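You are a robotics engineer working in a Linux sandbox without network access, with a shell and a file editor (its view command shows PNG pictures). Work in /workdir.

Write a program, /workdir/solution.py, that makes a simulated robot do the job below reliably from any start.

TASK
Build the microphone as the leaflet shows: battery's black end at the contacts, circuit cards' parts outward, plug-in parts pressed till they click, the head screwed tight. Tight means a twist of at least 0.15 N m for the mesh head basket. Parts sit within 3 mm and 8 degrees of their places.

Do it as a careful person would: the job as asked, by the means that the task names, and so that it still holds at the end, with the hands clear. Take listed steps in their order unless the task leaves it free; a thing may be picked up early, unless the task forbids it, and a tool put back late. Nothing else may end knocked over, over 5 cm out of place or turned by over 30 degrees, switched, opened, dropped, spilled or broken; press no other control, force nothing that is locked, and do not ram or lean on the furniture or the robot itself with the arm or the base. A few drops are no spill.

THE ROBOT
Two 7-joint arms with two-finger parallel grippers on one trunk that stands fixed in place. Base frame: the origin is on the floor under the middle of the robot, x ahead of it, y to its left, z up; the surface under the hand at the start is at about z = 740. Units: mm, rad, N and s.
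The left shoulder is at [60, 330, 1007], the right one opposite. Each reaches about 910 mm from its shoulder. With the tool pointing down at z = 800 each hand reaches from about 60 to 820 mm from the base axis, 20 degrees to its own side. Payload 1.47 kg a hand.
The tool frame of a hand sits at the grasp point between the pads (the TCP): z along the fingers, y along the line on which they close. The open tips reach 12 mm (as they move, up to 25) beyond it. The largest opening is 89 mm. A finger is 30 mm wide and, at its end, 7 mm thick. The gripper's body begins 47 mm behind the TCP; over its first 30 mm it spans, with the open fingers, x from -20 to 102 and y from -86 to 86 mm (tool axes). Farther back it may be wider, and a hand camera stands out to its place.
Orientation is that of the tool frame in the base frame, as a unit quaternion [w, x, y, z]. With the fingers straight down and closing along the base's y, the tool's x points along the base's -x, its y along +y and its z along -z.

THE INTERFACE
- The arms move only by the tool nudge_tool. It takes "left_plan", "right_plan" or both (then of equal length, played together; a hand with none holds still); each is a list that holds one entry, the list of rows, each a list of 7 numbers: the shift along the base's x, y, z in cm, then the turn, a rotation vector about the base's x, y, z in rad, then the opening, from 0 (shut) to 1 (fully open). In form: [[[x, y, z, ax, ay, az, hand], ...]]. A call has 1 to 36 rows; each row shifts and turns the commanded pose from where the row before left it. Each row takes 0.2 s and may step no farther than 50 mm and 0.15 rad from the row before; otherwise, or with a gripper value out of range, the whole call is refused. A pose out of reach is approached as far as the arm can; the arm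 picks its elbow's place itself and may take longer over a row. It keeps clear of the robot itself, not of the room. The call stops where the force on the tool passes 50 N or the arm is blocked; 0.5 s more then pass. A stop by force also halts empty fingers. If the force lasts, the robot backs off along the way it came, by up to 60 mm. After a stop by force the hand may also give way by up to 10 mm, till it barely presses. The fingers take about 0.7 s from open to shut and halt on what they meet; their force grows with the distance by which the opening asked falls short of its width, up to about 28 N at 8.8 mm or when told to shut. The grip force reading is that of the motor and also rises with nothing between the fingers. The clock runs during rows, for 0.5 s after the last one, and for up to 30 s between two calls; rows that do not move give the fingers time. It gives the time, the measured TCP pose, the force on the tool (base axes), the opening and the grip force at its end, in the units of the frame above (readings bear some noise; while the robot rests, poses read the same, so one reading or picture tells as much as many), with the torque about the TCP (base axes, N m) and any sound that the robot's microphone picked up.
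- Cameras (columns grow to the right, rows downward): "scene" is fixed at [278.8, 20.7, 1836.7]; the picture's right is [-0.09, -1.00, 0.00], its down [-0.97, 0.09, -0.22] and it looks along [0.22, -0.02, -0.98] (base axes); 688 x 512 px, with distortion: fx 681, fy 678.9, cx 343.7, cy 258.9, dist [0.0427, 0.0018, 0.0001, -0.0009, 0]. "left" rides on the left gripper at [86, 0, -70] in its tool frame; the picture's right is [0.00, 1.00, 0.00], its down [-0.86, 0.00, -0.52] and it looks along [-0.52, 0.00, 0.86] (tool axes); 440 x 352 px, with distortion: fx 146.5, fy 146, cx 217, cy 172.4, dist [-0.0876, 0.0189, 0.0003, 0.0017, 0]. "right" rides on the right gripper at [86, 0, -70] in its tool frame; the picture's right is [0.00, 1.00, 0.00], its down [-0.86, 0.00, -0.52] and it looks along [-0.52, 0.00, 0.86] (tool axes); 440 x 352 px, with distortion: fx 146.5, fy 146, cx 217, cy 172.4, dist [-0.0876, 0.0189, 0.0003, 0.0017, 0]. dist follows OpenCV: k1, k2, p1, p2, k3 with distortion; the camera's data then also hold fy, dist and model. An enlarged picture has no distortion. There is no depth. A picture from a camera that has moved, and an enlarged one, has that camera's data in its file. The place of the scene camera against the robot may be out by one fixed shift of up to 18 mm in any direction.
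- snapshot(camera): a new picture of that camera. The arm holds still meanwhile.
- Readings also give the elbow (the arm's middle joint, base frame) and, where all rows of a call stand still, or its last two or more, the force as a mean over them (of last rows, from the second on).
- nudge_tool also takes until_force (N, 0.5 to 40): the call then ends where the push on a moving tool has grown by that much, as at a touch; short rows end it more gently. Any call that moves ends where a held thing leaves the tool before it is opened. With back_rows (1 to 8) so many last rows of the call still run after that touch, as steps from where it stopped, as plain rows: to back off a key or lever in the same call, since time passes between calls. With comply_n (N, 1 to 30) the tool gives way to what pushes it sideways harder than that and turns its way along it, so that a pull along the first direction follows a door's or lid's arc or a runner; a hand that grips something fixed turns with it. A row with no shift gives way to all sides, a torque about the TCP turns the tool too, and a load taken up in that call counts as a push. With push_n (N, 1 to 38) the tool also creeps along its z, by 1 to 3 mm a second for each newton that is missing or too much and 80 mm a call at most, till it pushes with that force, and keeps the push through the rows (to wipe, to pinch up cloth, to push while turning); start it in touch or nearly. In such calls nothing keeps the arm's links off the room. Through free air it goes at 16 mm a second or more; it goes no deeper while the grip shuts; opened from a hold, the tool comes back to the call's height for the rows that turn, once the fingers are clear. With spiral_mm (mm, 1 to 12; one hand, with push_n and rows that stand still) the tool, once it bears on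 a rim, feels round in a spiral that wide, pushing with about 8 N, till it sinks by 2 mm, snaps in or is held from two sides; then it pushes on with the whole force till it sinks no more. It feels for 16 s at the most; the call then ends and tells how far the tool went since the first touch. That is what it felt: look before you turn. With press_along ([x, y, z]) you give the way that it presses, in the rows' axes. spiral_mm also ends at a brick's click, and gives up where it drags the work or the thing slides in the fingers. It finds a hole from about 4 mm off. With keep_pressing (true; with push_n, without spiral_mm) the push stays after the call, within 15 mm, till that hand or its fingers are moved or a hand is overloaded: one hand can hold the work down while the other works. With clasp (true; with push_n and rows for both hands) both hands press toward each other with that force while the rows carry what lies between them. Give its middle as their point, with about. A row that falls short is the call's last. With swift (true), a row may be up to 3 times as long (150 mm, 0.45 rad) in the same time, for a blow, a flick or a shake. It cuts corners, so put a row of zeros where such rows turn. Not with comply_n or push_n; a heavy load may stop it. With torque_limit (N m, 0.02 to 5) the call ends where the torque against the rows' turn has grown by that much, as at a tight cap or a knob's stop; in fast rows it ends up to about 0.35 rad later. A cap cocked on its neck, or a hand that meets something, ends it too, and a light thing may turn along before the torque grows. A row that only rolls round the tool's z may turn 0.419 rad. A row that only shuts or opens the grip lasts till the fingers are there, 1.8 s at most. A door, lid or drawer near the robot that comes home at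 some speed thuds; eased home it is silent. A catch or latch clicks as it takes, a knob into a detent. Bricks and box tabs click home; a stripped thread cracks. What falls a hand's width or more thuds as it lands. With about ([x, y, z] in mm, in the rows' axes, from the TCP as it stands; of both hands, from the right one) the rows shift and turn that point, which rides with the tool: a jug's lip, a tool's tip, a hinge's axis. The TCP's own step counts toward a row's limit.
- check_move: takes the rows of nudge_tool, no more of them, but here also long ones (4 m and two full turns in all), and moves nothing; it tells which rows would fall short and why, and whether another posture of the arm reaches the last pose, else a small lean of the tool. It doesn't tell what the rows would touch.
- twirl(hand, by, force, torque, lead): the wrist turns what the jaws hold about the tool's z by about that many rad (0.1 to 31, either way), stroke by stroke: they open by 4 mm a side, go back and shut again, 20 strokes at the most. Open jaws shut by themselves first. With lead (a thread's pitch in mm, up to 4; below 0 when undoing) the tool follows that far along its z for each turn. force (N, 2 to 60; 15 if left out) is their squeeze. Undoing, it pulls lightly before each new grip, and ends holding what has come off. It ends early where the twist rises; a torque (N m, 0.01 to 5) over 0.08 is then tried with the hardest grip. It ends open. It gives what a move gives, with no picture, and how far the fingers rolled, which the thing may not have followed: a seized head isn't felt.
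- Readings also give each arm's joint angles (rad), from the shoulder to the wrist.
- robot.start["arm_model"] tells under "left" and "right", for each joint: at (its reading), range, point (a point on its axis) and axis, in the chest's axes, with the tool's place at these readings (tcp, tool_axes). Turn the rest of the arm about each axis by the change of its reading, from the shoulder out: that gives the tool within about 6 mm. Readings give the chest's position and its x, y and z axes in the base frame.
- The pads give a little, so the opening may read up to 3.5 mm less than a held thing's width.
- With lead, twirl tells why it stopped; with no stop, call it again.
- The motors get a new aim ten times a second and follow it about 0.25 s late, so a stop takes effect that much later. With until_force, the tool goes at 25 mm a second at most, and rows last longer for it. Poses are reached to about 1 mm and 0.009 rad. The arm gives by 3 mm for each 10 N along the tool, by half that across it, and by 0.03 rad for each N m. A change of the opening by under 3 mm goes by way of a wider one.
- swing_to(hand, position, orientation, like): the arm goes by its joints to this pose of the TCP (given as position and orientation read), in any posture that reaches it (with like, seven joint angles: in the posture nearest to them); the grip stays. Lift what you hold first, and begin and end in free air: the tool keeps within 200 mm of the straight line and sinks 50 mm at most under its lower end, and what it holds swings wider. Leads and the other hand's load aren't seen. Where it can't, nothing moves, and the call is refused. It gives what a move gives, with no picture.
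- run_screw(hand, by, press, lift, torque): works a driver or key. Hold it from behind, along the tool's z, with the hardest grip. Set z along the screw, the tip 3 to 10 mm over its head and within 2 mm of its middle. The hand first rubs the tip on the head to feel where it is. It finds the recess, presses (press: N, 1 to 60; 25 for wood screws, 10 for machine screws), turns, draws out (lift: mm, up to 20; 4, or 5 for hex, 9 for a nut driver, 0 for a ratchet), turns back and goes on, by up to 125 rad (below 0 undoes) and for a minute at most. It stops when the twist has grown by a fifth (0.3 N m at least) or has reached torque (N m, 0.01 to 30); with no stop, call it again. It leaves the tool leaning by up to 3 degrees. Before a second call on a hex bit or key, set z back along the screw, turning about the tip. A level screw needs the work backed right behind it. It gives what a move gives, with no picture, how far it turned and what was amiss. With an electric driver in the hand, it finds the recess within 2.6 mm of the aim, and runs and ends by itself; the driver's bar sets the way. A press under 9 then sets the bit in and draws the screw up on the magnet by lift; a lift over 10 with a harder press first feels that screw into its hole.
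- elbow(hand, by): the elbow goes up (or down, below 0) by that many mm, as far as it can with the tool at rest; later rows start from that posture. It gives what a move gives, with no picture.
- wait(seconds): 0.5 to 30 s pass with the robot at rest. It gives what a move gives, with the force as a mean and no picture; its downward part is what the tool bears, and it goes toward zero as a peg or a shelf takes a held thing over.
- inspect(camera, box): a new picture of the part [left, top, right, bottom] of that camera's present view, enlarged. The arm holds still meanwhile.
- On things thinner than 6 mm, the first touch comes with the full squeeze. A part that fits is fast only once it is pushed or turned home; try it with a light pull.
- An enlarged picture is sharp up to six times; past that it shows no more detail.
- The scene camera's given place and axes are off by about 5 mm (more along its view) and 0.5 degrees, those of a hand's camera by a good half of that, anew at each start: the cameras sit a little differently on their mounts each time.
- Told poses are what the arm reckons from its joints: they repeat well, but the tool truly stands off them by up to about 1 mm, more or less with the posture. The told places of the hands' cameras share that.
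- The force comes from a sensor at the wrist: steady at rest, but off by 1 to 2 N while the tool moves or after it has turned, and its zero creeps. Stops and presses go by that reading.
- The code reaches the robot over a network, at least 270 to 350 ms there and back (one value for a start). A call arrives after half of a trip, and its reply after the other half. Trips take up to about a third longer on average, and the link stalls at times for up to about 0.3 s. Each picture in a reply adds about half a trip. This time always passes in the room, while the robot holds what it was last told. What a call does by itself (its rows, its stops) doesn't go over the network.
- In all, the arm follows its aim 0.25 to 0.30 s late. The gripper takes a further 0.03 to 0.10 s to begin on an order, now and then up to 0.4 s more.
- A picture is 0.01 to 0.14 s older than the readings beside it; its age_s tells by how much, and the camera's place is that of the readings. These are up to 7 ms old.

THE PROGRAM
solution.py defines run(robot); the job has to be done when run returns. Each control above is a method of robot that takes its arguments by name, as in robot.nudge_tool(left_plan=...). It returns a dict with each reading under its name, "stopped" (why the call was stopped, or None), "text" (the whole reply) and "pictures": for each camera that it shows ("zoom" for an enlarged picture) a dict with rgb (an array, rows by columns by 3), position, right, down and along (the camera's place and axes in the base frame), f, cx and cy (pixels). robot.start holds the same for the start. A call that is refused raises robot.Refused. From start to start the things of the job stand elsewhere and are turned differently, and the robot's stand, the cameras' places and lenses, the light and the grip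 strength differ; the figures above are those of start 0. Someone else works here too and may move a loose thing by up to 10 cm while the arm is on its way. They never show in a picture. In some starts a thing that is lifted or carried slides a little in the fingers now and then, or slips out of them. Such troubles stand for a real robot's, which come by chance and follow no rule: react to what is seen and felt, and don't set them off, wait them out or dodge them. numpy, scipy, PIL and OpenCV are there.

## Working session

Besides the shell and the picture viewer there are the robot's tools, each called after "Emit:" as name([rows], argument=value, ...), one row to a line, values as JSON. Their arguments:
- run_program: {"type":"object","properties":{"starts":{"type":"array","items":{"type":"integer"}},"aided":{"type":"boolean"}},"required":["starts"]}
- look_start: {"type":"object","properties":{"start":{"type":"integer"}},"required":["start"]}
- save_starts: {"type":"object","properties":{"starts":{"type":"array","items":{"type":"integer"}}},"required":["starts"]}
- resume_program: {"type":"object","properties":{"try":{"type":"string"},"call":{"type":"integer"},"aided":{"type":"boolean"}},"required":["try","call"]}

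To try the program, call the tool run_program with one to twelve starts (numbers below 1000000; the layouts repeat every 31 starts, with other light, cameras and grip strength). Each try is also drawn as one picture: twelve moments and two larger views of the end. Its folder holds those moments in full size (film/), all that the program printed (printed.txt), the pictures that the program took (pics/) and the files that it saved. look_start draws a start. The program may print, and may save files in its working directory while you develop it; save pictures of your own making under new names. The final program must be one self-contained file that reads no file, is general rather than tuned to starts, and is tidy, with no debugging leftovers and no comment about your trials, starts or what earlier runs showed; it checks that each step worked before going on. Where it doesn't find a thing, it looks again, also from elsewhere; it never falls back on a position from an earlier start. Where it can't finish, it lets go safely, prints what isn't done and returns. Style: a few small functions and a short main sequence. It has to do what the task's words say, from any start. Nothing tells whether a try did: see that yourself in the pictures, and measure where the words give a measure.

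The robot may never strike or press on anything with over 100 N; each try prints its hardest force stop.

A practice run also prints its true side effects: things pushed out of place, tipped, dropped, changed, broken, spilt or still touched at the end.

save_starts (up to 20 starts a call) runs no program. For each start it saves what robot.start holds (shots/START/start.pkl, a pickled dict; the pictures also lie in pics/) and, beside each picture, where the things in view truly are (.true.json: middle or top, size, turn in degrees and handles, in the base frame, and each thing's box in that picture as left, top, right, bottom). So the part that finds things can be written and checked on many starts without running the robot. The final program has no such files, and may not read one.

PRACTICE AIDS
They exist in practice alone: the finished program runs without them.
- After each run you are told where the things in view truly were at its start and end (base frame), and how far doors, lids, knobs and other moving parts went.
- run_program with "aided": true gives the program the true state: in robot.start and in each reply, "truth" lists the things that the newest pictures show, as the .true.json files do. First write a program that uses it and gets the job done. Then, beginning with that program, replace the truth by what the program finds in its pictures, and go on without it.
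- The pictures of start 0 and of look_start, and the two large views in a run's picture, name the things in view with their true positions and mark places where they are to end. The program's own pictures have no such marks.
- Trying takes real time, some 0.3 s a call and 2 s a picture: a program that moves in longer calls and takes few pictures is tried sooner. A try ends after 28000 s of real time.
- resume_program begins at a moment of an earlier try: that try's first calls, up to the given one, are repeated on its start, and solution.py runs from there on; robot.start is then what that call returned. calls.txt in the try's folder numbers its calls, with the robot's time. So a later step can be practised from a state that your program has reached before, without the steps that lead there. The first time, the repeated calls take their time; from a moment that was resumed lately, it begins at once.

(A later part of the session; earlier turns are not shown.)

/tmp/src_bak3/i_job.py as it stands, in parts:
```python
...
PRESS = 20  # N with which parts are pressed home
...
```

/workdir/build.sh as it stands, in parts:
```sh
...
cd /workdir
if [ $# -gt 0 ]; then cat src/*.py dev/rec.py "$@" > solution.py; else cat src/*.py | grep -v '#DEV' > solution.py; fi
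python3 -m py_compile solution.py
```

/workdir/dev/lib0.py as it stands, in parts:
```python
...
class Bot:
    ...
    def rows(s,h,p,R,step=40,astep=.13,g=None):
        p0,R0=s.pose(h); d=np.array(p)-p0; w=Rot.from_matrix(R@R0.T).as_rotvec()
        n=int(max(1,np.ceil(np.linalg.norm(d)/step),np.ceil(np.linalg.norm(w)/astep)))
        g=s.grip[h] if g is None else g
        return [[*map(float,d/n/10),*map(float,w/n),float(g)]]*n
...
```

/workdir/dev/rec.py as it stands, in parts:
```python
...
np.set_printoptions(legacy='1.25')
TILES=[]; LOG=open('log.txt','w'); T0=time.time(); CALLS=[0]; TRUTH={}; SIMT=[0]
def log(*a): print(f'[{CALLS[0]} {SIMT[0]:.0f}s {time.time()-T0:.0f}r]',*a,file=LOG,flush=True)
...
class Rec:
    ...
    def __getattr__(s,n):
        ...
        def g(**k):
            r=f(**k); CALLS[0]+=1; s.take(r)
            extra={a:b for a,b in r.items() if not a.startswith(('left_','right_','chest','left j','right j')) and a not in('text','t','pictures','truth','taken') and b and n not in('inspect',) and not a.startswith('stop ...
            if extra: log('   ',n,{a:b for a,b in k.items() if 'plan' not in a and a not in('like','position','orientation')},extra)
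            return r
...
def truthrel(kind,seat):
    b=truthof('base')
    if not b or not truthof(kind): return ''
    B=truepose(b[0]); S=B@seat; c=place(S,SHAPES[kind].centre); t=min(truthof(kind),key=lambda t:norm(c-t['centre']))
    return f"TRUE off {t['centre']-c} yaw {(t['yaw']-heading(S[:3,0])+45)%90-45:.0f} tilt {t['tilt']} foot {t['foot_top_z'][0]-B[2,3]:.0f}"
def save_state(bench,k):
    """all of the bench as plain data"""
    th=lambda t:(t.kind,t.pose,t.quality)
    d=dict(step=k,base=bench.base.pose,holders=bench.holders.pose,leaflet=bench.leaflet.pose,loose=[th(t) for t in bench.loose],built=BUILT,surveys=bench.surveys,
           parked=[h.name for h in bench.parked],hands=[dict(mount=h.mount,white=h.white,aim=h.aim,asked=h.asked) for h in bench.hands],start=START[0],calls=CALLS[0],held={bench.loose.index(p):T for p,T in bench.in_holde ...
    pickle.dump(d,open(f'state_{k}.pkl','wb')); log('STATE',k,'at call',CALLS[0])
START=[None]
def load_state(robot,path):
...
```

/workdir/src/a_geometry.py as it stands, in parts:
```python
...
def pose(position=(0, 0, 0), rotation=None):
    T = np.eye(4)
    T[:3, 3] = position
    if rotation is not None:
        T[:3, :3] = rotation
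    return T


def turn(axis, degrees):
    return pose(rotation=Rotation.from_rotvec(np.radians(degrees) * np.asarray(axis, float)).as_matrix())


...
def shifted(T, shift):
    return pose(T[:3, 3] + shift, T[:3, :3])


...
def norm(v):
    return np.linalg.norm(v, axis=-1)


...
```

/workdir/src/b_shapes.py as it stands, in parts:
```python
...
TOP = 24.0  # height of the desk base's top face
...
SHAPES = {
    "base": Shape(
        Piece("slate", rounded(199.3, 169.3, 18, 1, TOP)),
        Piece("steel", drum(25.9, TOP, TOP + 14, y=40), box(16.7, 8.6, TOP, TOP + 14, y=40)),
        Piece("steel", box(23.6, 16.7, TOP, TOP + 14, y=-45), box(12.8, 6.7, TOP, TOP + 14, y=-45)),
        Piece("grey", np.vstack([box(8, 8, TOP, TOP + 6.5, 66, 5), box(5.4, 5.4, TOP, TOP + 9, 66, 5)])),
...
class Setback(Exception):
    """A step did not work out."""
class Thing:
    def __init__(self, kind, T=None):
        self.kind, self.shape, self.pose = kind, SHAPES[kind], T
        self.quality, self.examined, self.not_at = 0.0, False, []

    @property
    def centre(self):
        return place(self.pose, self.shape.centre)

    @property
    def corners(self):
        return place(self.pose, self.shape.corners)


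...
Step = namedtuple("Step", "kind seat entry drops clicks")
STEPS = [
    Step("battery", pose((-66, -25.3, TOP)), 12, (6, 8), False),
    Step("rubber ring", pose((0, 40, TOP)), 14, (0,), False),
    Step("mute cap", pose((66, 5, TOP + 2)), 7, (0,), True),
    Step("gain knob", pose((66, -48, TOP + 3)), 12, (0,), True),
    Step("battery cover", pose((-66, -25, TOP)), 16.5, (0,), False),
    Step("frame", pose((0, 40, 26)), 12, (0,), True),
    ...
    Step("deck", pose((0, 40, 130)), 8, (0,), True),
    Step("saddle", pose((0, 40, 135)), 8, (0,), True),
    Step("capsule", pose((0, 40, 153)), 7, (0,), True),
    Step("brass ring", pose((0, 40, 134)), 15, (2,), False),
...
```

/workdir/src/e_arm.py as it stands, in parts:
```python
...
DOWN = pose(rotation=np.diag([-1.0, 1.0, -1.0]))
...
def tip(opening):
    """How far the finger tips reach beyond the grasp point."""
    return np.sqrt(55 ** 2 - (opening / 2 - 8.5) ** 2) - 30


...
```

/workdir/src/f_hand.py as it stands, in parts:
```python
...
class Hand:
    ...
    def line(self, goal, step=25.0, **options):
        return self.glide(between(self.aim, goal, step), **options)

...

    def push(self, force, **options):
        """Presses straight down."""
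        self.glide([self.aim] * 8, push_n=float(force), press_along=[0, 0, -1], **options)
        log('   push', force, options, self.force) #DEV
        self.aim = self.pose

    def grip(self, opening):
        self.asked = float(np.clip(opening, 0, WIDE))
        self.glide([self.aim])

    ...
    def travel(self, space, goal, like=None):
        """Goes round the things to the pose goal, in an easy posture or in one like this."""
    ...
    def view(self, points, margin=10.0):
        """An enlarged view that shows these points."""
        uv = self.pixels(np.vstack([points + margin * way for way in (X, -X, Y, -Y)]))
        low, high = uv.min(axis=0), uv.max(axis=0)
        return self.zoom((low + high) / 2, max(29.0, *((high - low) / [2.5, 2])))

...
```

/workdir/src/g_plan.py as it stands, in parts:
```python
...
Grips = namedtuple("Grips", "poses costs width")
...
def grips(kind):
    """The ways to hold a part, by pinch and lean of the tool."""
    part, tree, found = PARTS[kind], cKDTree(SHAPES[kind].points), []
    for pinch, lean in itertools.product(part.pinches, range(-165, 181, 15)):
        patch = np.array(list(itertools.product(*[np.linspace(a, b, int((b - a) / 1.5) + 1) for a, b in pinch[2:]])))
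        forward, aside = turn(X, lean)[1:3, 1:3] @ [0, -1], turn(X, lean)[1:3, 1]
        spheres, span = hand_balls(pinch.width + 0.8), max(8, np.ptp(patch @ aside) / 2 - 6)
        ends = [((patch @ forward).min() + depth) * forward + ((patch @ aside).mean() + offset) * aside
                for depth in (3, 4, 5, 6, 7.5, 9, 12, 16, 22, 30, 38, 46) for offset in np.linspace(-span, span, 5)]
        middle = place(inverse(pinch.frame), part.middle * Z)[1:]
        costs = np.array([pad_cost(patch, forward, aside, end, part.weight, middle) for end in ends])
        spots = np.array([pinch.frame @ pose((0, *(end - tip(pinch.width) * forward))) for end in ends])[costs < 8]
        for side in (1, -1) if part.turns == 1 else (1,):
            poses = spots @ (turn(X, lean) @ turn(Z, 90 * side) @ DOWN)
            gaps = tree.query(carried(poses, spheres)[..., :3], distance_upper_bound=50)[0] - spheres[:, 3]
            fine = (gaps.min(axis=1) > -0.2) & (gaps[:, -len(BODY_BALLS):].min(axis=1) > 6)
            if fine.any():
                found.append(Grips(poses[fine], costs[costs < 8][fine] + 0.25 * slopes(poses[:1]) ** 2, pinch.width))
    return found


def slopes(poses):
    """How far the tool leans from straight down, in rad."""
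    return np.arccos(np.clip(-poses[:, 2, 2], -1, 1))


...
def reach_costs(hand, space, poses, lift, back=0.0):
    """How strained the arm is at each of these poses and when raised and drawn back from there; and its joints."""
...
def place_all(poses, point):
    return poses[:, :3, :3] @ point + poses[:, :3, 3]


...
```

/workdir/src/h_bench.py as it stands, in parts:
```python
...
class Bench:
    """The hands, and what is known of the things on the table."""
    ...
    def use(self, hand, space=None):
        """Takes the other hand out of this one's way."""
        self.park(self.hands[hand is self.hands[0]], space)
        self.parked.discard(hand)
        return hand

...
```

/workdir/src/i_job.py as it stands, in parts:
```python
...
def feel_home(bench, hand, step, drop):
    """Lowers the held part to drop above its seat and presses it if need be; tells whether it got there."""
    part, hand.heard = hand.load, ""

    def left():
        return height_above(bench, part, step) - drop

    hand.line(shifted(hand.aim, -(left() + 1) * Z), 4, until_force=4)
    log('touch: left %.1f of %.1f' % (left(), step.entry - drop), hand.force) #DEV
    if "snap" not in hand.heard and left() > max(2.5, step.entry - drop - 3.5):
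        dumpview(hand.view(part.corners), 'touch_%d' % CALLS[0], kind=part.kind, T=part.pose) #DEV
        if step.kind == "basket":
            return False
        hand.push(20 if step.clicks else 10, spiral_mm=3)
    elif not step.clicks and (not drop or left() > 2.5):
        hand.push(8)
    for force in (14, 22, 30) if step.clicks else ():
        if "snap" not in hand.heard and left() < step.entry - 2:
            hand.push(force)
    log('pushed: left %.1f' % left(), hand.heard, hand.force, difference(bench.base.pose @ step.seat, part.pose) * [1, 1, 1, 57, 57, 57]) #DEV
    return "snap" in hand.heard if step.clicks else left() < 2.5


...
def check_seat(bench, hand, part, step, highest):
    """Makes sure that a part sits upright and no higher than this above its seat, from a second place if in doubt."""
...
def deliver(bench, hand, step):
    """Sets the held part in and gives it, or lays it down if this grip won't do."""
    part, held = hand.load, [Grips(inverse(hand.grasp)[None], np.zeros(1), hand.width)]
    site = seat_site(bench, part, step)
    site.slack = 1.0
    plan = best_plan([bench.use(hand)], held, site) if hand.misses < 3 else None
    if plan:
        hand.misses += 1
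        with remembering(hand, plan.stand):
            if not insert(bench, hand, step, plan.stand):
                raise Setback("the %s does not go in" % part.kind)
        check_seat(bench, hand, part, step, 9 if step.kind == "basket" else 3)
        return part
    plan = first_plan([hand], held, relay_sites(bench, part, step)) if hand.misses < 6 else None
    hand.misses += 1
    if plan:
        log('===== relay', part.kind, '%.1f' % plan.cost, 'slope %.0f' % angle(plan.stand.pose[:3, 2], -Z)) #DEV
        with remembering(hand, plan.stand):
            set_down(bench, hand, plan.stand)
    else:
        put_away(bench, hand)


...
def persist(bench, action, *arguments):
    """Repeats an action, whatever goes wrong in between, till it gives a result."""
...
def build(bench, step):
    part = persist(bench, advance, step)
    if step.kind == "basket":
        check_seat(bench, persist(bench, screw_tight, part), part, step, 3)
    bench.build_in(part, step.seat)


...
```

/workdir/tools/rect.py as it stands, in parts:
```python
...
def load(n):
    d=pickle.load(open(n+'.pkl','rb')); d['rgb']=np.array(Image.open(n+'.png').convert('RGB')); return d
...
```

View /workdir/view/a.png

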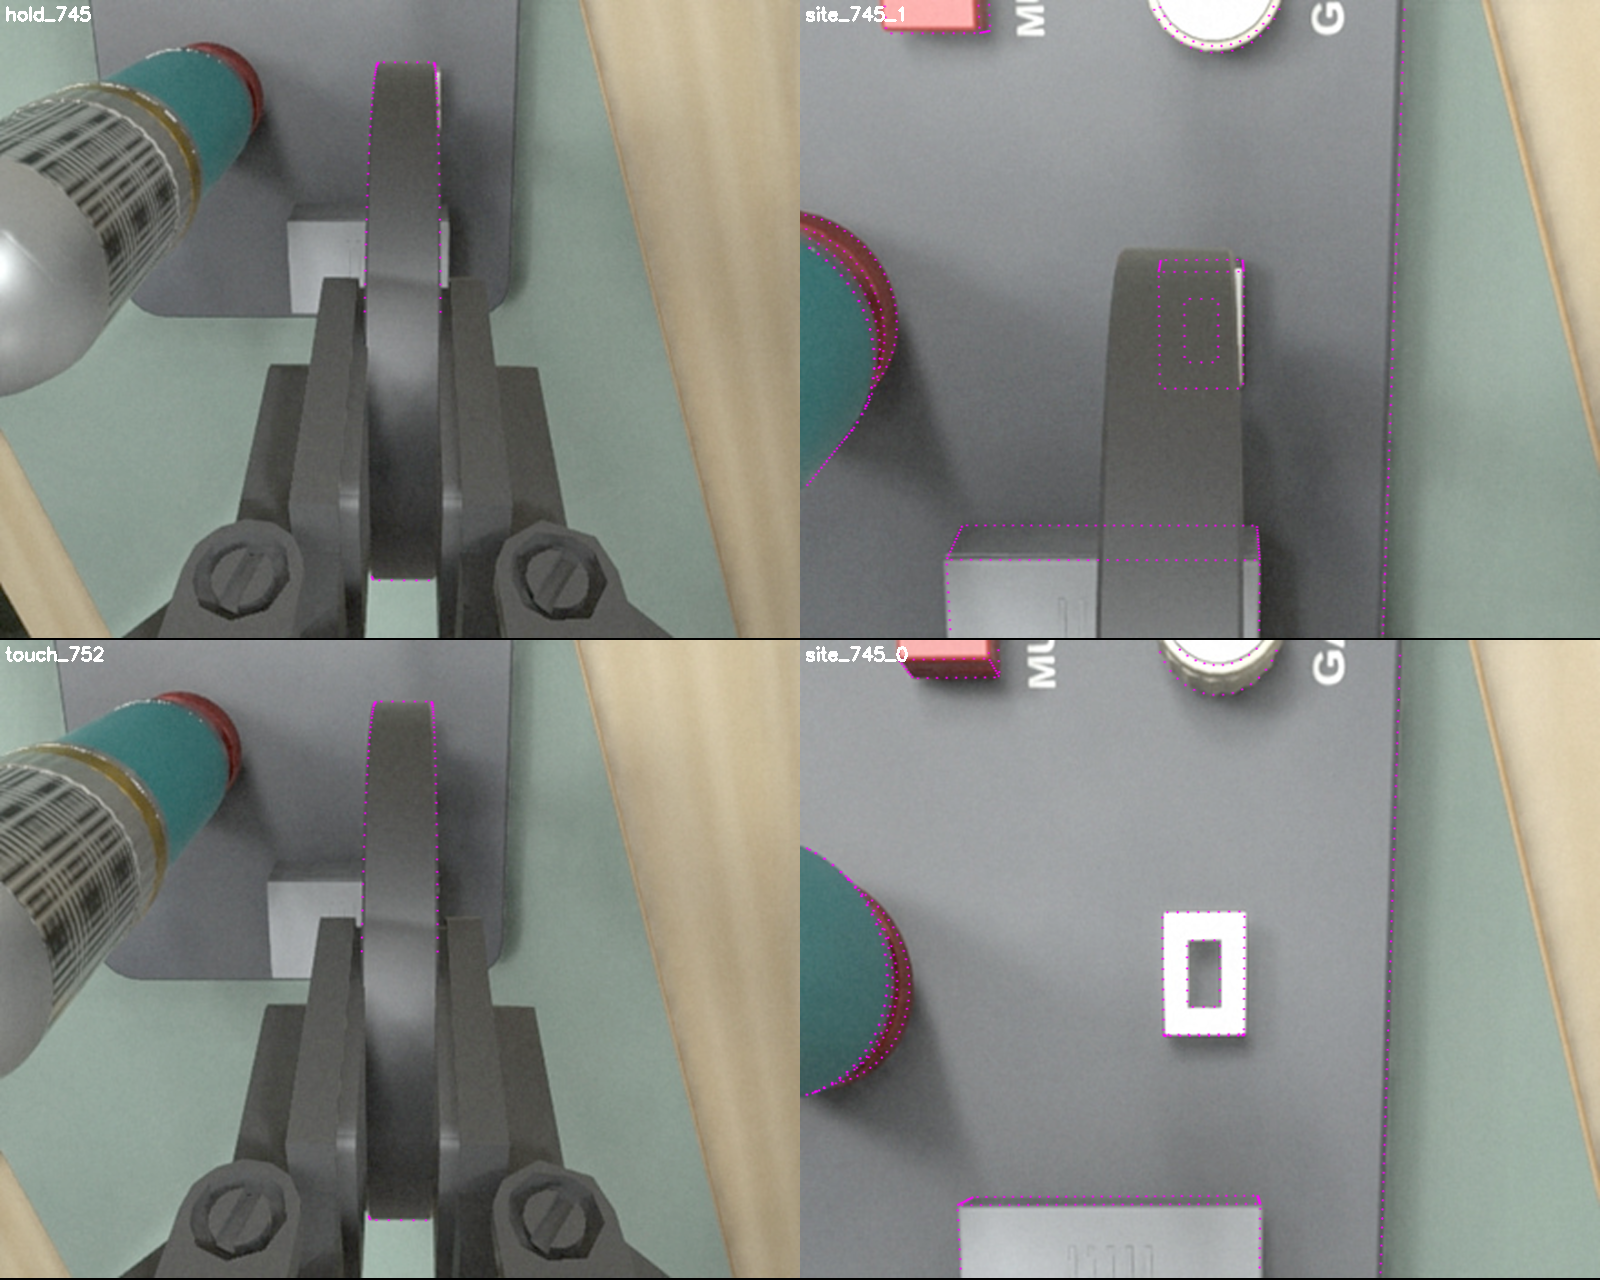

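```bash
cd /workdir && sed -n '240,247p' runs/024_start2/calls.txt | cut -c1-420; grep -n "^\[24[2-5] " runs/024_start2/log.txt | cut -c1-400; python3 - <<'E'
import json,glob
for f in sorted(glob.glob('/workdir/runs/024_start2/pics/24[0-7]*.json')): d=json.load(open(f)); print(f[-18:],d.get('position'))
E
grep -h "spiral_mm': 3} {'stopped" -A0 runs/024_start*/log.txt | cut -c1-260
```

```text
240 371.2 s nudge_tool
241 372.4 s nudge_tool
242 374.1 s nudge_tool
243 376.6 s nudge_tool
244 378.2 s nudge_tool
245 379.7 s nudge_tool
246 380.0 s inspect
247 380.5 s inspect
125:[242 374s 522r]     nudge_tool {'until_force': 4} {'stopped': 'stopped in row 3 (right hand): the force on the tool changed by as much as was asked; the '}
126:[242 374s 522r] touch: left 1.9 of 7.0 [-0.4  0.2  0.5]
127:[243 377s 527r]     nudge_tool {'push_n': 14.0, 'press_along': [0, 0, -1]} {'heard': 'snap'}
128:[243 377s 527r]    push 14 {} [-7.8 -5.  14.2]
129:[243 377s 527r] pushed: left 0.6 snap [-7.8 -5.  14.2] [-0.55  0.02  0.62 -0.21 -0.11  0.29]
130:[245 380s 531r]    short [-1.08 -0.23  8.67 -0.   -0.    0.  ] [ 0.56  0.92  0.02  1.07 -0.04  1.14 -2.26]
pics/240_zoom.json [445.6, -170.6, 1288.8]
pics/241_zoom.json [445.6, -170.6, 1288.8]
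pics/242_zoom.json [445.6, -170.6, 1288.8]
pics/243_zoom.json [445.6, -170.6, 1288.8]
pics/244_zoom.json [445.6, -170.6, 1288.8]
[199 342s 487r]     nudge_tool {'push_n': 20.0, 'press_along': [0, 0, -1], 'spiral_mm': 3} {'stopped': 'stopped in row 8 (right hand): it sank and bears again, or is held from two sides; the com', 'the right tool went since the first touch': [-0.3, -0.2, -0.9]
--
[297 513s 689r]     nudge_tool {'push_n': 10.0, 'press_along': [0, 0, -1], 'spiral_mm': 3} {'stopped': 'stopped in row 8 (left hand): it sank and bears again, or is held from two sides; the comm', 'the left tool went since the first touch': [-0.7, 1.1, -0.5]}
--
[429 684s 872r]     nudge_tool {'push_n': 20.0, 'press_along': [0, 0, -1], 'spiral_mm': 3} {'stopped': 'stopped in row 8 (left hand): it sank and bears again, or is held from two sides; the comm', 'the left tool went since the first touch': [-0.1, 0.0, -0.7], 
--
[457 744s 939r]     nudge_tool {'push_n': 10.0, 'press_along': [0, 0, -1], 'spiral_mm': 3} {'stopped': 'stopped in row 8 (left hand): it sank and bears again, or is held from two sides; the comm', 'the left tool went since the first touch': [-0.4, 0.7, -0.5]}
```

```bash
cd /workdir && python3 - <<'E'
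def sub(f,a,b,n=1):
    s=open(f).read(); assert s.count(a)>=1,(f,a); open(f,'w').write(s.replace(a,b))
sub('src/b_shapes.py','Step("battery cover", pose((-66, -25, TOP)), 16.5, (0,), False)','Step("battery cover", pose((-66, -25, TOP)), 12, (0,), True)')
sub('src/b_shapes.py','pose((0, 40, 135)), 8','pose((0, 40, 136)), 8')
sub('src/b_shapes.py','pose((0, 40, 153)), 7','pose((0, 40, 154)), 7')
sub('src/g_plan.py','''                found.append(Grips(poses[fine], costs[costs < 8][fine] + 0.25 * slopes(poses[:1]) ** 2, pinch.width))''',
'''                from_foot = (norm(place_all(poses, tip(pinch.width) * Z)) / 105) ** 3
                found.append(Grips(poses[fine], (costs[costs < 8] + from_foot + 0.25 * slopes(poses) ** 2)[fine], pinch.width))''')
sub('src/f_hand.py','''    def push(self, force, **options):''','''    @property
    def clicked(self):
        """Whether a part was last heard to snap in rather than to pop out."""
        return self.heard.rfind("snap") > self.heard.rfind("pop")

    def push(self, force, **options):''')
sub('src/i_job.py','''    if "snap" not in hand.heard and left() > max(2.5, step.entry - drop - 3.5):''','''    if not hand.clicked and left() > 3:''')
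sub('src/i_job.py','''    elif not step.clicks and (not drop or left() > 2.5):
        hand.push(8)
    for force in (14, 22, 30) if step.clicks else ():
        if "snap" not in hand.heard and left() < step.entry - 2:
            hand.push(force)
''','''    elif not drop:
        hand.push(7)
    for force in (14, 22, 30) if step.clicks else ():
        if not hand.clicked and left() < step.entry - 2:
            hand.push(force)
    if norm(hand.force) > 10:
        hand.push(4)
''')
sub('src/i_job.py','''    return "snap" in hand.heard if step.clicks else left() < 2.5''','''    return hand.clicked if step.clicks else left() < 3''')
sub('src/i_job.py','''        check_seat(bench, hand, part, step, 9 if step.kind == "basket" else 3)
        return part''','''            if step.clicks and not hand.clicked:
                raise Setback("the %s has not clicked" % part.kind)
        check_seat(bench, hand, part, step, 9 if step.kind == "basket" else 3)
        return part''')
sub('dev/rec.py',"            extra={a:b","""            if n in('nudge_tool',):
                h='left' if 'left_plan' in k else 'right'; rows=np.array(k[h+'_plan'][0])
                print(CALLS[0],h[0],len(rows),rows[:,:3].sum(0)*10,{a:b for a,b in k.items() if 'plan' not in a and a!='press_along'},'->',np.array(r[h+'_position']),'F',np.array(r[h+'_wrist_force']),'T',np.array(r[h+'_wrist_torque']),r[h+'_opening'],r.get('heard') or '',(r.get('stopped') or '')[:200],file=TRACE,flush=True)
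            extra={a:b""")
sub('dev/rec.py',"TILES=[];","import resource; TRACE=open('trace.txt','w'); TILES=[];")
open('dev/exp2.py','w').write('''def press_test(bench,step):
    seat=bench.base.pose@step.seat; s=SHAPES[step.kind]; top=s.size[2]
    off={'battery':(0,-2),'card':(0,0),'brass ring':(0,-30),'rubber ring':(0,-25),'tube':(0,-28)}[step.kind]
    space=bench.space(); tools=np.array([seat@pose((*off,top+tip(0)+25))@turn(Z,y)@turn(Y,l)@DOWN for y in (90,270,0,180)[2*(step.kind!='battery'):] for l in (0,)])
    opts=[(h,*reach_costs(h,space,tools,10)) for h in bench.hands]
    h,c,j=min(opts,key=lambda o:o[1].min()); k=c.argmin()
    if not np.isfinite(c[k]): return log('PRESS none')
    bench.use(h); h.travel(space,shifted(tools[k],10*Z),j[k]); h.grip(0); h.heard=''
    h.line(shifted(h.aim,-42*Z),4,until_force=3); z0=h.pose[2,3]; out=[]
    for f in (8,16,25,4): h.push(f); out.append((f,round(h.pose[2,3]-z0,1),h.heard))
    log('PRESS',step.kind,'touch at %.1f'%(z0-tip(0)-seat[2,3]-top),out); h.line(shifted(h.aim,40*Z)); h.view(seat[None,:3,3],50); log('   after',truthrel(step.kind,step.seat))
def run(robot):
    robot=Rec(robot); done=0
    try:
        if RESUME: bench,first=load_state(robot,RESUME)
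        else:
            START[0]={k:v for k,v in robot.start.items() if k!='truth'}; bench,first=Bench(robot),0
            persist(bench,prepare)
        for k,step in list(enumerate(STEPS))[first:UPTO]:
            save_state(bench,k); build(bench,step); done=k+1
            if PRESS and step.kind in('battery','card','brass ring') and robot.start['left_position'][0]*10%2<1.5:
                try: press_test(bench,step)
                except Setback as e: log('PRESS failed',e)
        persist(bench,withdraw)
    except Exception as e: log(traceback.format_exc()[-1500:]); print('FAILED',repr(e)[:200])
    print('done',done,'calls',CALLS[0],'sim',SIMT[0],'real',round(time.time()-T0),'cpu',round(time.process_time()),'MB',resource.getrusage(0).ru_maxrss//1000)
RESUME=None; UPTO=15; PRESS=True
''')
E
./build.sh dev/exp2.py; export OMP_NUM_THREADS=1 OPENBLAS_NUM_THREADS=1
(python3 tools/mkworld.py 012_start64 012_start65 012_start67 012_start68 012_start69 012_start71 012_start72 011_start46 > /tmp/w1.txt 2>&1 &  python3 tools/mkworld.py 012_start73 012_start74 012_start75 012_start76 012_start79 014_start0 014_start4 024_start1 > /tmp/w2.txt 2>&1; wait); cat /tmp/w1.txt /tmp/w2.txt | cut -c1-330
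```

```text
2 survey battery 0.73 (BAD e5 t1) rubber ring 0.80 (BAD e5 t0) mute cap 0.88 gain knob 0.56 battery cover 0.80 (BAD e5 t1) frame 0.43 (BAD e5 t0) tube 0.73 (BAD e5 t0) deck 0.75 (BAD e5 t0) saddle 0.86 (BAD e5 t0) capsule 0.57 basket 0.44 47s
3 survey battery 0.67 (BAD e3 t9) rubber ring 0.79 mute cap 0.89 (BAD e5 t1) gain knob 0.79 (BAD e7 t1) battery cover 0.81 (BAD e6 t8) frame 0.70 tube 0.43 deck 0.80 (BAD e4 t1) saddle 0.83 (BAD e4 t0) capsule 0.55 (BAD e383 t-83) basket 0.58 53s
5 survey battery 0.68 rubber ring 0.75 mute cap 0.89 gain knob 0.65 battery cover 0.97 (BAD e6 t1) frame 0.47 (BAD e6 t0) tube 0.72 deck 0.73 (BAD e5 t1) saddle 0.84 capsule 0.62 basket 0.39 49s
6 survey battery 0.49 rubber ring 0.74 mute cap 0.78 gain knob 0.72 battery cover 0.79 (BAD e7 t0) frame 0.72 tube 0.49 deck 0.49 (BAD e5 t9) saddle 0.73 capsule 0.46 (BAD e5 t3) basket 0.46 (BAD e7 t2) 49s
7 survey battery 0.65 (BAD e9 t1) rubber ring 0.76 (BAD e4 t0) mute cap 0.92 (BAD e6 t1) gain knob 0.61 (BAD e7 t1) battery cover 0.78 (BAD e5 t-1) frame 0.72 (BAD e11 t0) tube 0.44 deck 0.75 (BAD e5 t0) saddle 0.78 (BAD e4 t1) capsule 0.53 (BAD e7 t-3) basket 0.48 (BAD e9 t1) 53s
9 survey battery 0.67 rubber ring 0.84 mute cap 0.80 gain knob 0.62 battery cover 0.82 frame 0.72 tube 0.58 deck 0.75 saddle 0.64 capsule 0.61 basket 0.31 (BAD e7 t1) 55s
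10 survey battery 0.42 rubber ring 0.82 mute cap 0.75 (BAD e8 t0) gain knob 0.83 (BAD e5 t0) battery cover 0.82 frame 0.55 tube 0.52 (BAD e6 t0) deck 0.67 saddle 0.84 capsule 0.66 (BAD e204 t-91) basket 0.10 (BAD e9 t1) 55s
15 survey battery 0.64 (BAD e6 t10) rubber ring 0.75 (BAD e7 t4) mute cap 0.87 (BAD e4 t9) gain knob 0.61 battery cover 0.82 (BAD e8 t1) frame 0.54 (BAD e8 t0) tube 0.58 (BAD e8 t1) deck 0.69 (BAD e7 t1) saddle 0.63 (BAD e9 t-0) capsule 0.40 (BAD e8 t0) basket 0.42 58s
11 survey battery 0.51 rubber ring 0.80 mute cap 0.87 (BAD e1 t9) gain knob 0.82 battery cover 0.83 (BAD e7 t6) frame 0.53 (BAD e6 t10) tube 0.48 deck 0.77 saddle 0.60 capsule 0.63 basket 0.38 52s
12 survey battery 0.61 (BAD e4 t0) rubber ring 0.74 mute cap 0.87 (BAD e5 t0) gain knob 0.69 battery cover 0.91 frame 0.62 (BAD e9 t0) tube 0.54 (BAD e6 t-0) deck 0.70 saddle 0.75 capsule 0.56 (BAD e5 t-6) basket 0.31 46s
13 survey battery 0.67 (BAD e7 t0) rubber ring 0.82 (BAD e7 t0) mute cap 0.83 (BAD e7 t0) gain knob 0.64 (BAD e3 t7) battery cover 0.87 (BAD e9 t0) frame 0.65 tube 0.55 (BAD e8 t-0) deck 0.67 (BAD e6 t0) saddle 0.81 (BAD e6 t0) capsule 0.44 basket 0.37 (BAD e4 t1) 47s
14 survey battery 0.60 rubber ring 0.75 mute cap 0.88 gain knob 0.80 (BAD e1 t7) battery cover 0.73 frame 0.71 (BAD e7 t1) tube 0.73 (BAD e4 t-0) deck 0.76 (BAD e5 t1) saddle 0.79 (BAD e5 t0) capsule 0.46 basket 0.50 43s
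17 survey battery 0.67 (BAD e5 t2) rubber ring 0.80 mute cap 0.54 (BAD e5 t0) gain knob 0.69 battery cover 0.87 (BAD e5 t2) frame 0.64 tube 0.57 deck 0.72 saddle 0.87 capsule 0.65 basket 0.28 (BAD e8 t0) 56s
0 survey battery 0.64 rubber ring 0.74 mute cap 0.74 gain knob 0.59 battery cover 0.66 frame 0.43 tube 0.55 deck 0.59 (BAD e2 t10) saddle 0.77 capsule 0.53 basket 0.44 59s
4 survey battery 0.31 rubber ring 0.80 mute cap 0.81 gain knob 0.68 (BAD e408 t83) battery cover 0.90 frame 0.50 tube 0.68 deck 0.83 saddle 0.82 capsule 0.51 (BAD e123 t-88) basket 0.31 58s
1 survey battery 0.23 rubber ring 0.73 mute cap 0.76 gain knob 0.79 battery cover 0.76 frame 0.62 tube 0.66 deck 0.50 saddle 0.66 capsule 0.51 basket 0.35 (BAD e9 t-1) 55s
```

Emit:
run_program(starts=[3,4,9,12,13,14], aided=true)

```text
start 3: the program ran to its end; ended at 1540 s after 912 calls; force stops 0; side effects: mic saddle on the floor; mic capsule on the floor; picture: runs/025_start3/film.png
truly, at the start (base frame, mm): microphone desk base middle [664.0, -19.0, 768.0], turned -70.0 degrees; rubber damping ring middle [457.0, 103.0, 753.0], turned 122.0 degrees; preamp circuit card middle [731.0, 250.0, 780.0], turned -90.0 degrees; preamp circuit card middle [731.0, 325.0, 780.0], turned -90.0 degrees; microphone body tube middle [441.0, 312.0, 776.0], turned 70.0 degrees; brass trim ring middle [635.0, -195.0, 765.0], turned -90.0 degrees; nine volt battery middle [623.0, 296.0, 758.0], turned -65.0 degrees; microphone frame middle [659.0, 220.0, 805.0], turned -53.0 degrees; capsule deck middle [671.0, 481.0, 749.0], turned -122.0 degrees; capsule saddle middle [768.0, 133.0, 761.0], turned 11.0 degrees; microphone capsule middle [757.0, 212.0, 754.0], turned -98.0 degrees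; mesh head basket middle [493.0, -32.0, 785.0], turned 5.0 degrees; battery cover middle [500.0, 220.0, 760.0], turned 45.0 degrees; gain knob middle [493.0, -163.0, 758.0], turned -175.0 degrees; mute button cap middle [512.0, -292.0, 756.0], turned 122.0 degrees; pop filter middle [695.0, -330.0, 850.0], turned -90.0 degrees
truly, at the end (base frame, mm): microphone desk base middle [663.0, -19.0, 768.0], turned -70.0 degrees; rubber damping ring middle [701.0, -6.0, 780.0], turned -37.0 degrees; preamp circuit card middle [694.0, -9.0, 844.0], turned -70.0 degrees; preamp circuit card middle [708.0, -4.0, 844.0], turned 110.0 degrees; microphone body tube middle [701.0, -6.0, 843.0], turned 135.0 degrees; brass trim ring middle [701.0, -6.0, 887.0], turned -161.0 degrees; nine volt battery middle [617.0, 34.0, 782.0], turned -70.0 degrees; microphone frame middle [701.0, -6.0, 831.0], turned -70.0 degrees; capsule deck middle [701.0, -6.0, 889.0], turned 110.0 degrees; capsule saddle middle [300.0, -191.0, 7.0], turned 118.0 degrees; microphone capsule middle [278.0, -203.0, 6.0], turned -62.0 degrees; mesh head basket middle [701.0, -6.0, 928.0], turned -15.0 degrees; battery cover middle [617.0, 34.0, 784.0], turned 110.0 degrees; gain knob middle [640.0, -98.0, 785.0], turned -110.0 degrees; mute button cap middle [690.0, -80.0, 783.0], turned -161.0 degrees; pop filter middle [695.0, -330.0, 850.0], turned -90.0 degrees
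the desk base is not where it was seen
there is no room to take the gain knob
no free way for the left hand
no free way for the left hand
no free way for the left hand
no free way for the left hand
no free way for the left hand
no free way for the left hand
no free way for the left hand
no free way for the left hand
the basket does not go in
the basket does not go in
the basket does not go in
something is in the way of the basket
something is in the way of the basket
something is in the way of the basket
FAILED Setback('the basket does not sit in its place')
done 13 calls 912 sim 1538.9 real 1829 cpu 303 MB 696

start 4: the program ran to its end; ended at 730 s after 257 calls; force stops 0; side effects: none; picture: runs/025_start4/film.png
truly, at the start (base frame, mm): microphone desk base middle [550.0, -60.0, 768.0], turned -90.0 degrees; rubber damping ring middle [681.0, 29.0, 756.0], turned -124.0 degrees; preamp circuit card middle [631.0, 200.0, 780.0], turned -90.0 degrees; preamp circuit card middle [631.0, 275.0, 780.0], turned -90.0 degrees; microphone body tube middle [389.0, 312.0, 785.0], turned -124.0 degrees; brass trim ring middle [535.0, -245.0, 765.0], turned -90.0 degrees; nine volt battery middle [576.0, 158.0, 758.0], turned -166.0 degrees; microphone frame middle [343.0, 207.0, 796.0], turned -172.0 degrees; capsule deck middle [384.0, 79.0, 758.0], turned -15.0 degrees; capsule saddle middle [643.0, 316.0, 761.0], turned 25.0 degrees; microphone capsule middle [680.0, 205.0, 754.0], turned 137.0 degrees; mesh head basket middle [452.0, -258.0, 785.0], turned -107.0 degrees; battery cover middle [426.0, 167.0, 760.0], turned 129.0 degrees; gain knob middle [331.0, -155.0, 749.0], turned 116.0 degrees; mute button cap middle [532.0,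 -448.0, 756.0], turned 123.0 degrees; pop filter middle [595.0, -380.0, 850.0], turned -90.0 degrees
truly, at the end (base frame, mm): microphone desk base middle [550.0, -60.0, 768.0], turned -90.0 degrees; rubber damping ring middle [591.0, -60.0, 780.0], turned 161.0 degrees; preamp circuit card middle [631.0, 200.0, 780.0], turned -90.0 degrees; preamp circuit card middle [631.0, 275.0, 780.0], turned -90.0 degrees; microphone body tube middle [389.0, 312.0, 785.0], turned -124.0 degrees; brass trim ring middle [535.0, -245.0, 765.0], turned -90.0 degrees; nine volt battery middle [525.0, 6.0, 782.0], turned -90.0 degrees; microphone frame middle [343.0, 207.0, 796.0], turned -172.0 degrees; capsule deck middle [384.0, 79.0, 758.0], turned -15.0 degrees; capsule saddle middle [643.0, 316.0, 761.0], turned 25.0 degrees; microphone capsule middle [680.0, 205.0, 754.0], turned 137.0 degrees; mesh head basket middle [452.0, -258.0, 785.0], turned -107.0 degrees; battery cover middle [426.0, 167.0, 760.0], turned 129.0 degrees; gain knob middle [331.0, -155.0, 749.0], turned 116.0 degrees; mute button cap middle [555.0, -126.0, 783.0], turned -90.0 degrees; pop filter middle [595.0, -380.0, 850.0], turned -90.0 degrees
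the gain knob is not where it was seen
no free way for the right hand
no free way for the right hand
no free way for the right hand
no free way for the right hand
no free way for the right hand
no free way for the right hand
no free way for the right hand
no free way for the right hand
no free way for the right hand
no free way for the right hand
no free way for the right hand
no free way for the right hand
no free way for the right hand
no free way for the right hand
no free way for the right hand
no free way for the right hand
no free way for the right hand
no free way for the right hand
no free way for the right hand
no free way for the right hand
no free way for the right hand
no free way for the right hand
FAILED Setback('giving up')
done 3 calls 257 sim 729.2 real 1514 cpu 840 MB 696

start 9: the program ran to its end; ended at 1115 s after 618 calls; force stops 0; side effects: mic basket is still touched; picture: runs/025_start9/film.png
truly, at the start (base frame, mm): microphone desk base middle [708.0, -55.0, 768.0], turned -179.0 degrees; rubber damping ring middle [497.0, -246.0, 756.0], turned -175.0 degrees; preamp circuit card middle [740.0, 163.0, 780.0], turned -91.0 degrees; preamp circuit card middle [742.0, 238.0, 780.0], turned -91.0 degrees; microphone body tube middle [830.0, 185.0, 776.0], turned -12.0 degrees; brass trim ring middle [635.0, -280.0, 765.0], turned -91.0 degrees; nine volt battery middle [475.0, 167.0, 758.0], turned 87.0 degrees; microphone frame middle [510.0, 275.0, 805.0], turned 46.0 degrees; capsule deck middle [653.0, 155.0, 758.0], turned 94.0 degrees; capsule saddle middle [439.0, 203.0, 746.0], turned -119.0 degrees; microphone capsule middle [765.0, 309.0, 754.0], turned 55.0 degrees; mesh head basket middle [778.0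, -455.0, 785.0], turned 54.0 degrees; battery cover middle [557.0, 66.0, 760.0], turned 32.0 degrees; gain knob middle [672.0, 91.0, 758.0], turned -16.0 degrees; mute button cap middle [532.0, -114.0, 756.0], turned 128.0 degrees; pop filter middle [692.0, -416.0, 850.0], turned -91.0 degrees
truly, at the end (base frame, mm): microphone desk base middle [707.0, -67.0, 768.0], turned -179.0 degrees; rubber damping ring middle [708.0, -107.0, 780.0], turned -8.0 degrees; preamp circuit card middle [708.0, -115.0, 844.0], turned 1.0 degrees; preamp circuit card middle [707.0, -100.0, 844.0], turned -178.0 degrees; microphone body tube middle [708.0, -107.0, 843.0], turned -69.0 degrees; brass trim ring middle [707.0, -108.0, 887.0], turned -133.0 degrees; nine volt battery middle [772.0, -41.0, 782.0], turned -179.0 degrees; microphone frame middle [708.0, -107.0, 831.0], turned 2.0 degrees; capsule deck middle [708.0, -107.0, 889.0], turned 2.0 degrees; capsule saddle middle [708.0, -107.0, 898.0], turned -178.0 degrees; microphone capsule middle [708.0, -107.0, 923.0], turned 2.0 degrees; mesh head basket middle [780.0, -455.0, 808.0], turned 54.0 degrees; battery cover middle [772.0, -40.0, 784.0], turned 2.0 degrees; gain knob middle [639.0, -21.0, 785.0], turned 46.0 degrees; mute button cap middle [641.0, -74.0, 783.0], turned -178.0 degrees; pop filter middle [692.0, -416.0, 850.0], turned -91.0 degrees
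no free way for the left hand
no free way for the left hand
no free way for the left hand
no free way for the left hand
no free way for the left hand
no free way for the right hand
the desk base is not where it was seen
the right hand did not get through: out of reach
no free way for the right hand
no free way for the right hand
no free way for the right hand
no free way for the right hand
no free way for the right hand
no free way for the right hand
no free way for the right hand
no free way for the right hand
no free way for the right hand
no free way for the right hand
no free way for the right hand
no free way for the right hand
no free way for the right hand
no free way for the right hand
no free way for the right hand
no free way for the right hand
no free way for the right hand
no free way for the right hand
no free way for the right hand
no free way for the right hand
no free way for the right hand
no free way for the right hand
no free way for the right hand
no free way for the right hand
no free way for the right hand
no free way for the right hand
FAILED Setback('giving up')
done 13 calls 618 sim 1113.9 real 1247 cpu 223 MB 787

start 12: the program ran to its end; ended at 667 s after 324 calls; force stops 0; side effects: mic frame is still touched; picture: runs/025_start12/film.png
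truly, at the start (base frame, mm): microphone desk base middle [600.0, -10.0, 768.0], turned -90.0 degrees; rubber damping ring middle [755.0, 231.0, 753.0], turned 62.0 degrees; preamp circuit card middle [681.0, 250.0, 780.0], turned -90.0 degrees; preamp circuit card middle [681.0, 325.0, 780.0], turned -90.0 degrees; microphone body tube middle [797.0, 81.0, 763.0], turned 94.0 degrees; brass trim ring middle [585.0, -195.0, 765.0], turned -90.0 degrees; nine volt battery middle [385.0, 251.0, 749.0], turned -177.0 degrees; microphone frame middle [461.0, 309.0, 805.0], turned -162.0 degrees; capsule deck middle [643.0, 387.0, 758.0], turned -73.0 degrees; capsule saddle middle [623.0, 298.0, 761.0], turned -135.0 degrees; microphone capsule middle [525.0, 385.0, 754.0], turned -123.0 degrees; mesh head basket middle [444.0, -278.0, 785.0], turned -79.0 degrees; battery cover middle [497.0, 152.0, 760.0], turned -122.0 degrees; gain knob middle [467.0, 25.0, 758.0], turned -49.0 degrees; mute button cap middle [739.0, -298.0, 756.0], turned 163.0 degrees; pop filter middle [645.0, -330.0, 850.0], turned -90.0 degrees
truly, at the end (base frame, mm): microphone desk base middle [600.0, -10.0, 768.0], turned -90.0 degrees; rubber damping ring middle [641.0, -10.0, 780.0], turned -31.0 degrees; preamp circuit card middle [681.0, 250.0, 780.0], turned -90.0 degrees; preamp circuit card middle [681.0, 325.0, 780.0], turned -90.0 degrees; microphone body tube middle [797.0, 81.0, 763.0], turned 94.0 degrees; brass trim ring middle [585.0, -195.0, 765.0], turned -90.0 degrees; nine volt battery middle [575.0, 56.0, 782.0], turned -90.0 degrees; microphone frame middle [461.0, 309.0, 826.0], turned -163.0 degrees; capsule deck middle [643.0, 387.0, 758.0], turned -73.0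 degrees; capsule saddle middle [623.0, 298.0, 761.0], turned -135.0 degrees; microphone capsule middle [525.0, 385.0, 754.0], turned -123.0 degrees; mesh head basket middle [444.0, -278.0, 785.0], turned -79.0 degrees; battery cover middle [575.0, 56.0, 784.0], turned -90.0 degrees; gain knob middle [552.0, -76.0, 785.0], turned -65.0 degrees; mute button cap middle [605.0, -76.0, 783.0], turned -90.0 degrees; pop filter middle [645.0, -330.0, 850.0], turned -90.0 degrees
no free way for the right hand
no free way for the right hand
no free way for the left hand
no free way for the left hand
no free way for the left hand
no free way for the left hand
no free way for the left hand
no free way for the left hand
no free way for the left hand
no free way for the left hand
no free way for the left hand
no free way for the left hand
no free way for the left hand
no free way for the left hand
no free way for the right hand
no free way for the right hand
no free way for the left hand
no free way for the right hand
no free way for the right hand
no free way for the left hand
no free way for the left hand
no free way for the left hand
no free way for the right hand
the right hand did not get through: out of reach
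no free way for the right hand
FAILED Setback('giving up')
done 5 calls 324 sim 666.1 real 705 cpu 127 MB 583

start 13: the program ran to its end; ended at 1187 s after 652 calls; force stops 0; side effects: none; picture: runs/025_start13/film.png
truly, at the start (base frame, mm): microphone desk base middle [732.0, -149.0, 767.0], turned -178.0 degrees; rubber damping ring middle [482.0, -70.0, 756.0], turned -70.0 degrees; preamp circuit card middle [731.0, 100.0, 780.0], turned -90.0 degrees; preamp circuit card middle [731.0, 175.0, 780.0], turned -90.0 degrees; microphone body tube middle [839.0, 262.0, 763.0], turned -72.0 degrees; brass trim ring middle [635.0, -345.0, 765.0], turned -90.0 degrees; nine volt battery middle [555.0, 11.0, 758.0], turned -79.0 degrees; microphone frame middle [577.0, -211.0, 805.0], turned 135.0 degrees; capsule deck middle [704.0, 242.0, 758.0], turned 155.0 degrees; capsule saddle middle [585.0, 164.0, 761.0], turned 162.0 degrees; microphone capsule middle [461.0, -165.0, 752.0], turned 175.0 degrees; mesh head basket middle [676.0, -570.0, 785.0], turned 103.0 degrees; battery cover middle [568.0, 335.0, 751.0], turned 74.0 degrees; gain knob middle [515.0, -400.0, 758.0], turned 25.0 degrees; mute button cap middle [606.0, -31.0, 756.0], turned -7.0 degrees; pop filter middle [695.0, -480.0, 850.0], turned -90.0 degrees
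truly, at the end (base frame, mm): microphone desk base middle [734.0, -150.0, 767.0], turned -178.0 degrees; rubber damping ring middle [736.0, -189.0, 778.0], turned 52.0 degrees; preamp circuit card middle [737.0, -182.0, 842.0], turned -177.0 degrees; preamp circuit card middle [510.0, 5.0, 753.0], turned 0.0 degrees; microphone body tube middle [839.0, 262.0, 763.0], turned -72.0 degrees; brass trim ring middle [635.0, -345.0, 765.0], turned -90.0 degrees; nine volt battery middle [800.0, -124.0, 778.0], turned -178.0 degrees; microphone frame middle [737.0, -190.0, 829.0], turned -178.0 degrees; capsule deck middle [704.0, 242.0, 758.0], turned 155.0 degrees; capsule saddle middle [585.0, 164.0, 761.0], turned 162.0 degrees; microphone capsule middle [460.0, -165.0, 752.0], turned 174.0 degrees; mesh head basket middle [676.0, -570.0, 785.0], turned 103.0 degrees; battery cover middle [800.0, -123.0, 781.0], turned 2.0 degrees; gain knob middle [667.0, -103.0, 785.0], turned -109.0 degrees; mute button cap middle [669.0, -156.0, 783.0], turned 91.0 degrees; pop filter middle [695.0, -480.0, 850.0], turned -90.0 degrees
the battery is not where it was seen
no free way for the right hand
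no free way for the right hand
no free way for the right hand
no free way for the right hand
no free way for the right hand
the card is not held as it should be
FAILED Setback('giving up')
done 7 calls 652 sim 1186.5 real 1262 cpu 260 MB 721

start 14: the program ran to its end; ended at 1205 s after 715 calls; force stops 0; side effects: none; picture: runs/025_start14/film.png
truly, at the start (base frame, mm): microphone desk base middle [593.0, 80.0, 768.0], turned -94.0 degrees; rubber damping ring middle [540.0, -62.0, 756.0], turned -169.0 degrees; preamp circuit card middle [636.0, 313.0, 780.0], turned -91.0 degrees; preamp circuit card middle [638.0, 388.0, 780.0], turned -91.0 degrees; microphone body tube middle [463.0, 508.0, 780.0], turned 167.0 degrees; brass trim ring middle [532.0, -130.0, 765.0], turned -91.0 degrees; nine volt battery middle [465.0, 330.0, 758.0], turned 130.0 degrees; microphone frame middle [551.0, 231.0, 805.0], turned 28.0 degrees; capsule deck middle [608.0, 459.0, 758.0], turned 170.0 degrees; capsule saddle middle [696.0, 468.0, 761.0], turned -86.0 degrees; microphone capsule middle [555.0, 338.0, 754.0], turned -48.0 degrees; mesh head basket middle [740.0, -199.0, 765.0], turned 75.0 degrees; battery cover middle [361.0, 303.0, 758.0], turned -39.0 degrees; gain knob middle [408.0, 202.0, 758.0], turned -159.0 degrees; mute button cap middle [520.0, -285.0, 756.0], turned -37.0 degrees; pop filter middle [589.0, -266.0, 850.0], turned -91.0 degrees
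truly, at the end (base frame, mm): microphone desk base middle [593.0, 80.0, 768.0], turned -94.0 degrees; rubber damping ring middle [632.0, 77.0, 780.0], turned -82.0 degrees; preamp circuit card middle [613.0, 410.0, 774.0], turned 133.0 degrees; preamp circuit card middle [737.0, 61.0, 744.0], turned 84.0 degrees; microphone body tube middle [463.0, 508.0, 780.0], turned 167.0 degrees; brass trim ring middle [532.0, -130.0, 765.0], turned -91.0 degrees; nine volt battery middle [572.0, 148.0, 782.0], turned -94.0 degrees; microphone frame middle [622.0, 421.0, 770.0], turned -47.0 degrees; capsule deck middle [603.0, 456.0, 758.0], turned 167.0 degrees; capsule saddle middle [696.0, 468.0, 761.0], turned -86.0 degrees; microphone capsule middle [555.0, 338.0, 754.0], turned -48.0 degrees; mesh head basket middle [740.0, -199.0, 765.0], turned 75.0 degrees; battery cover middle [573.0, 148.0, 784.0], turned -94.0 degrees; gain knob middle [540.0, 18.0, 785.0], turned 16.0 degrees; mute button cap middle [593.0, 14.0, 783.0], turned 86.0 degrees; pop filter middle [589.0, -266.0, 850.0], turned -91.0 degrees
no free way for the right hand
no free way for the right hand
no free way for the right hand
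no free way for the left hand
no free way for the left hand
no free way for the left hand
no free way for the left hand
the card does not sit in its place
there is no room to take the card
there is no room to take the card
the card is not where it was seen
there is no room to take the card
there is no room to take the card
the fingers did not close on the card
there is no room to take the card
the card is not where it was seen
FAILED Setback('giving up')
done 7 calls 715 sim 1187.9 real 1406 cpu 384 MB 780
```

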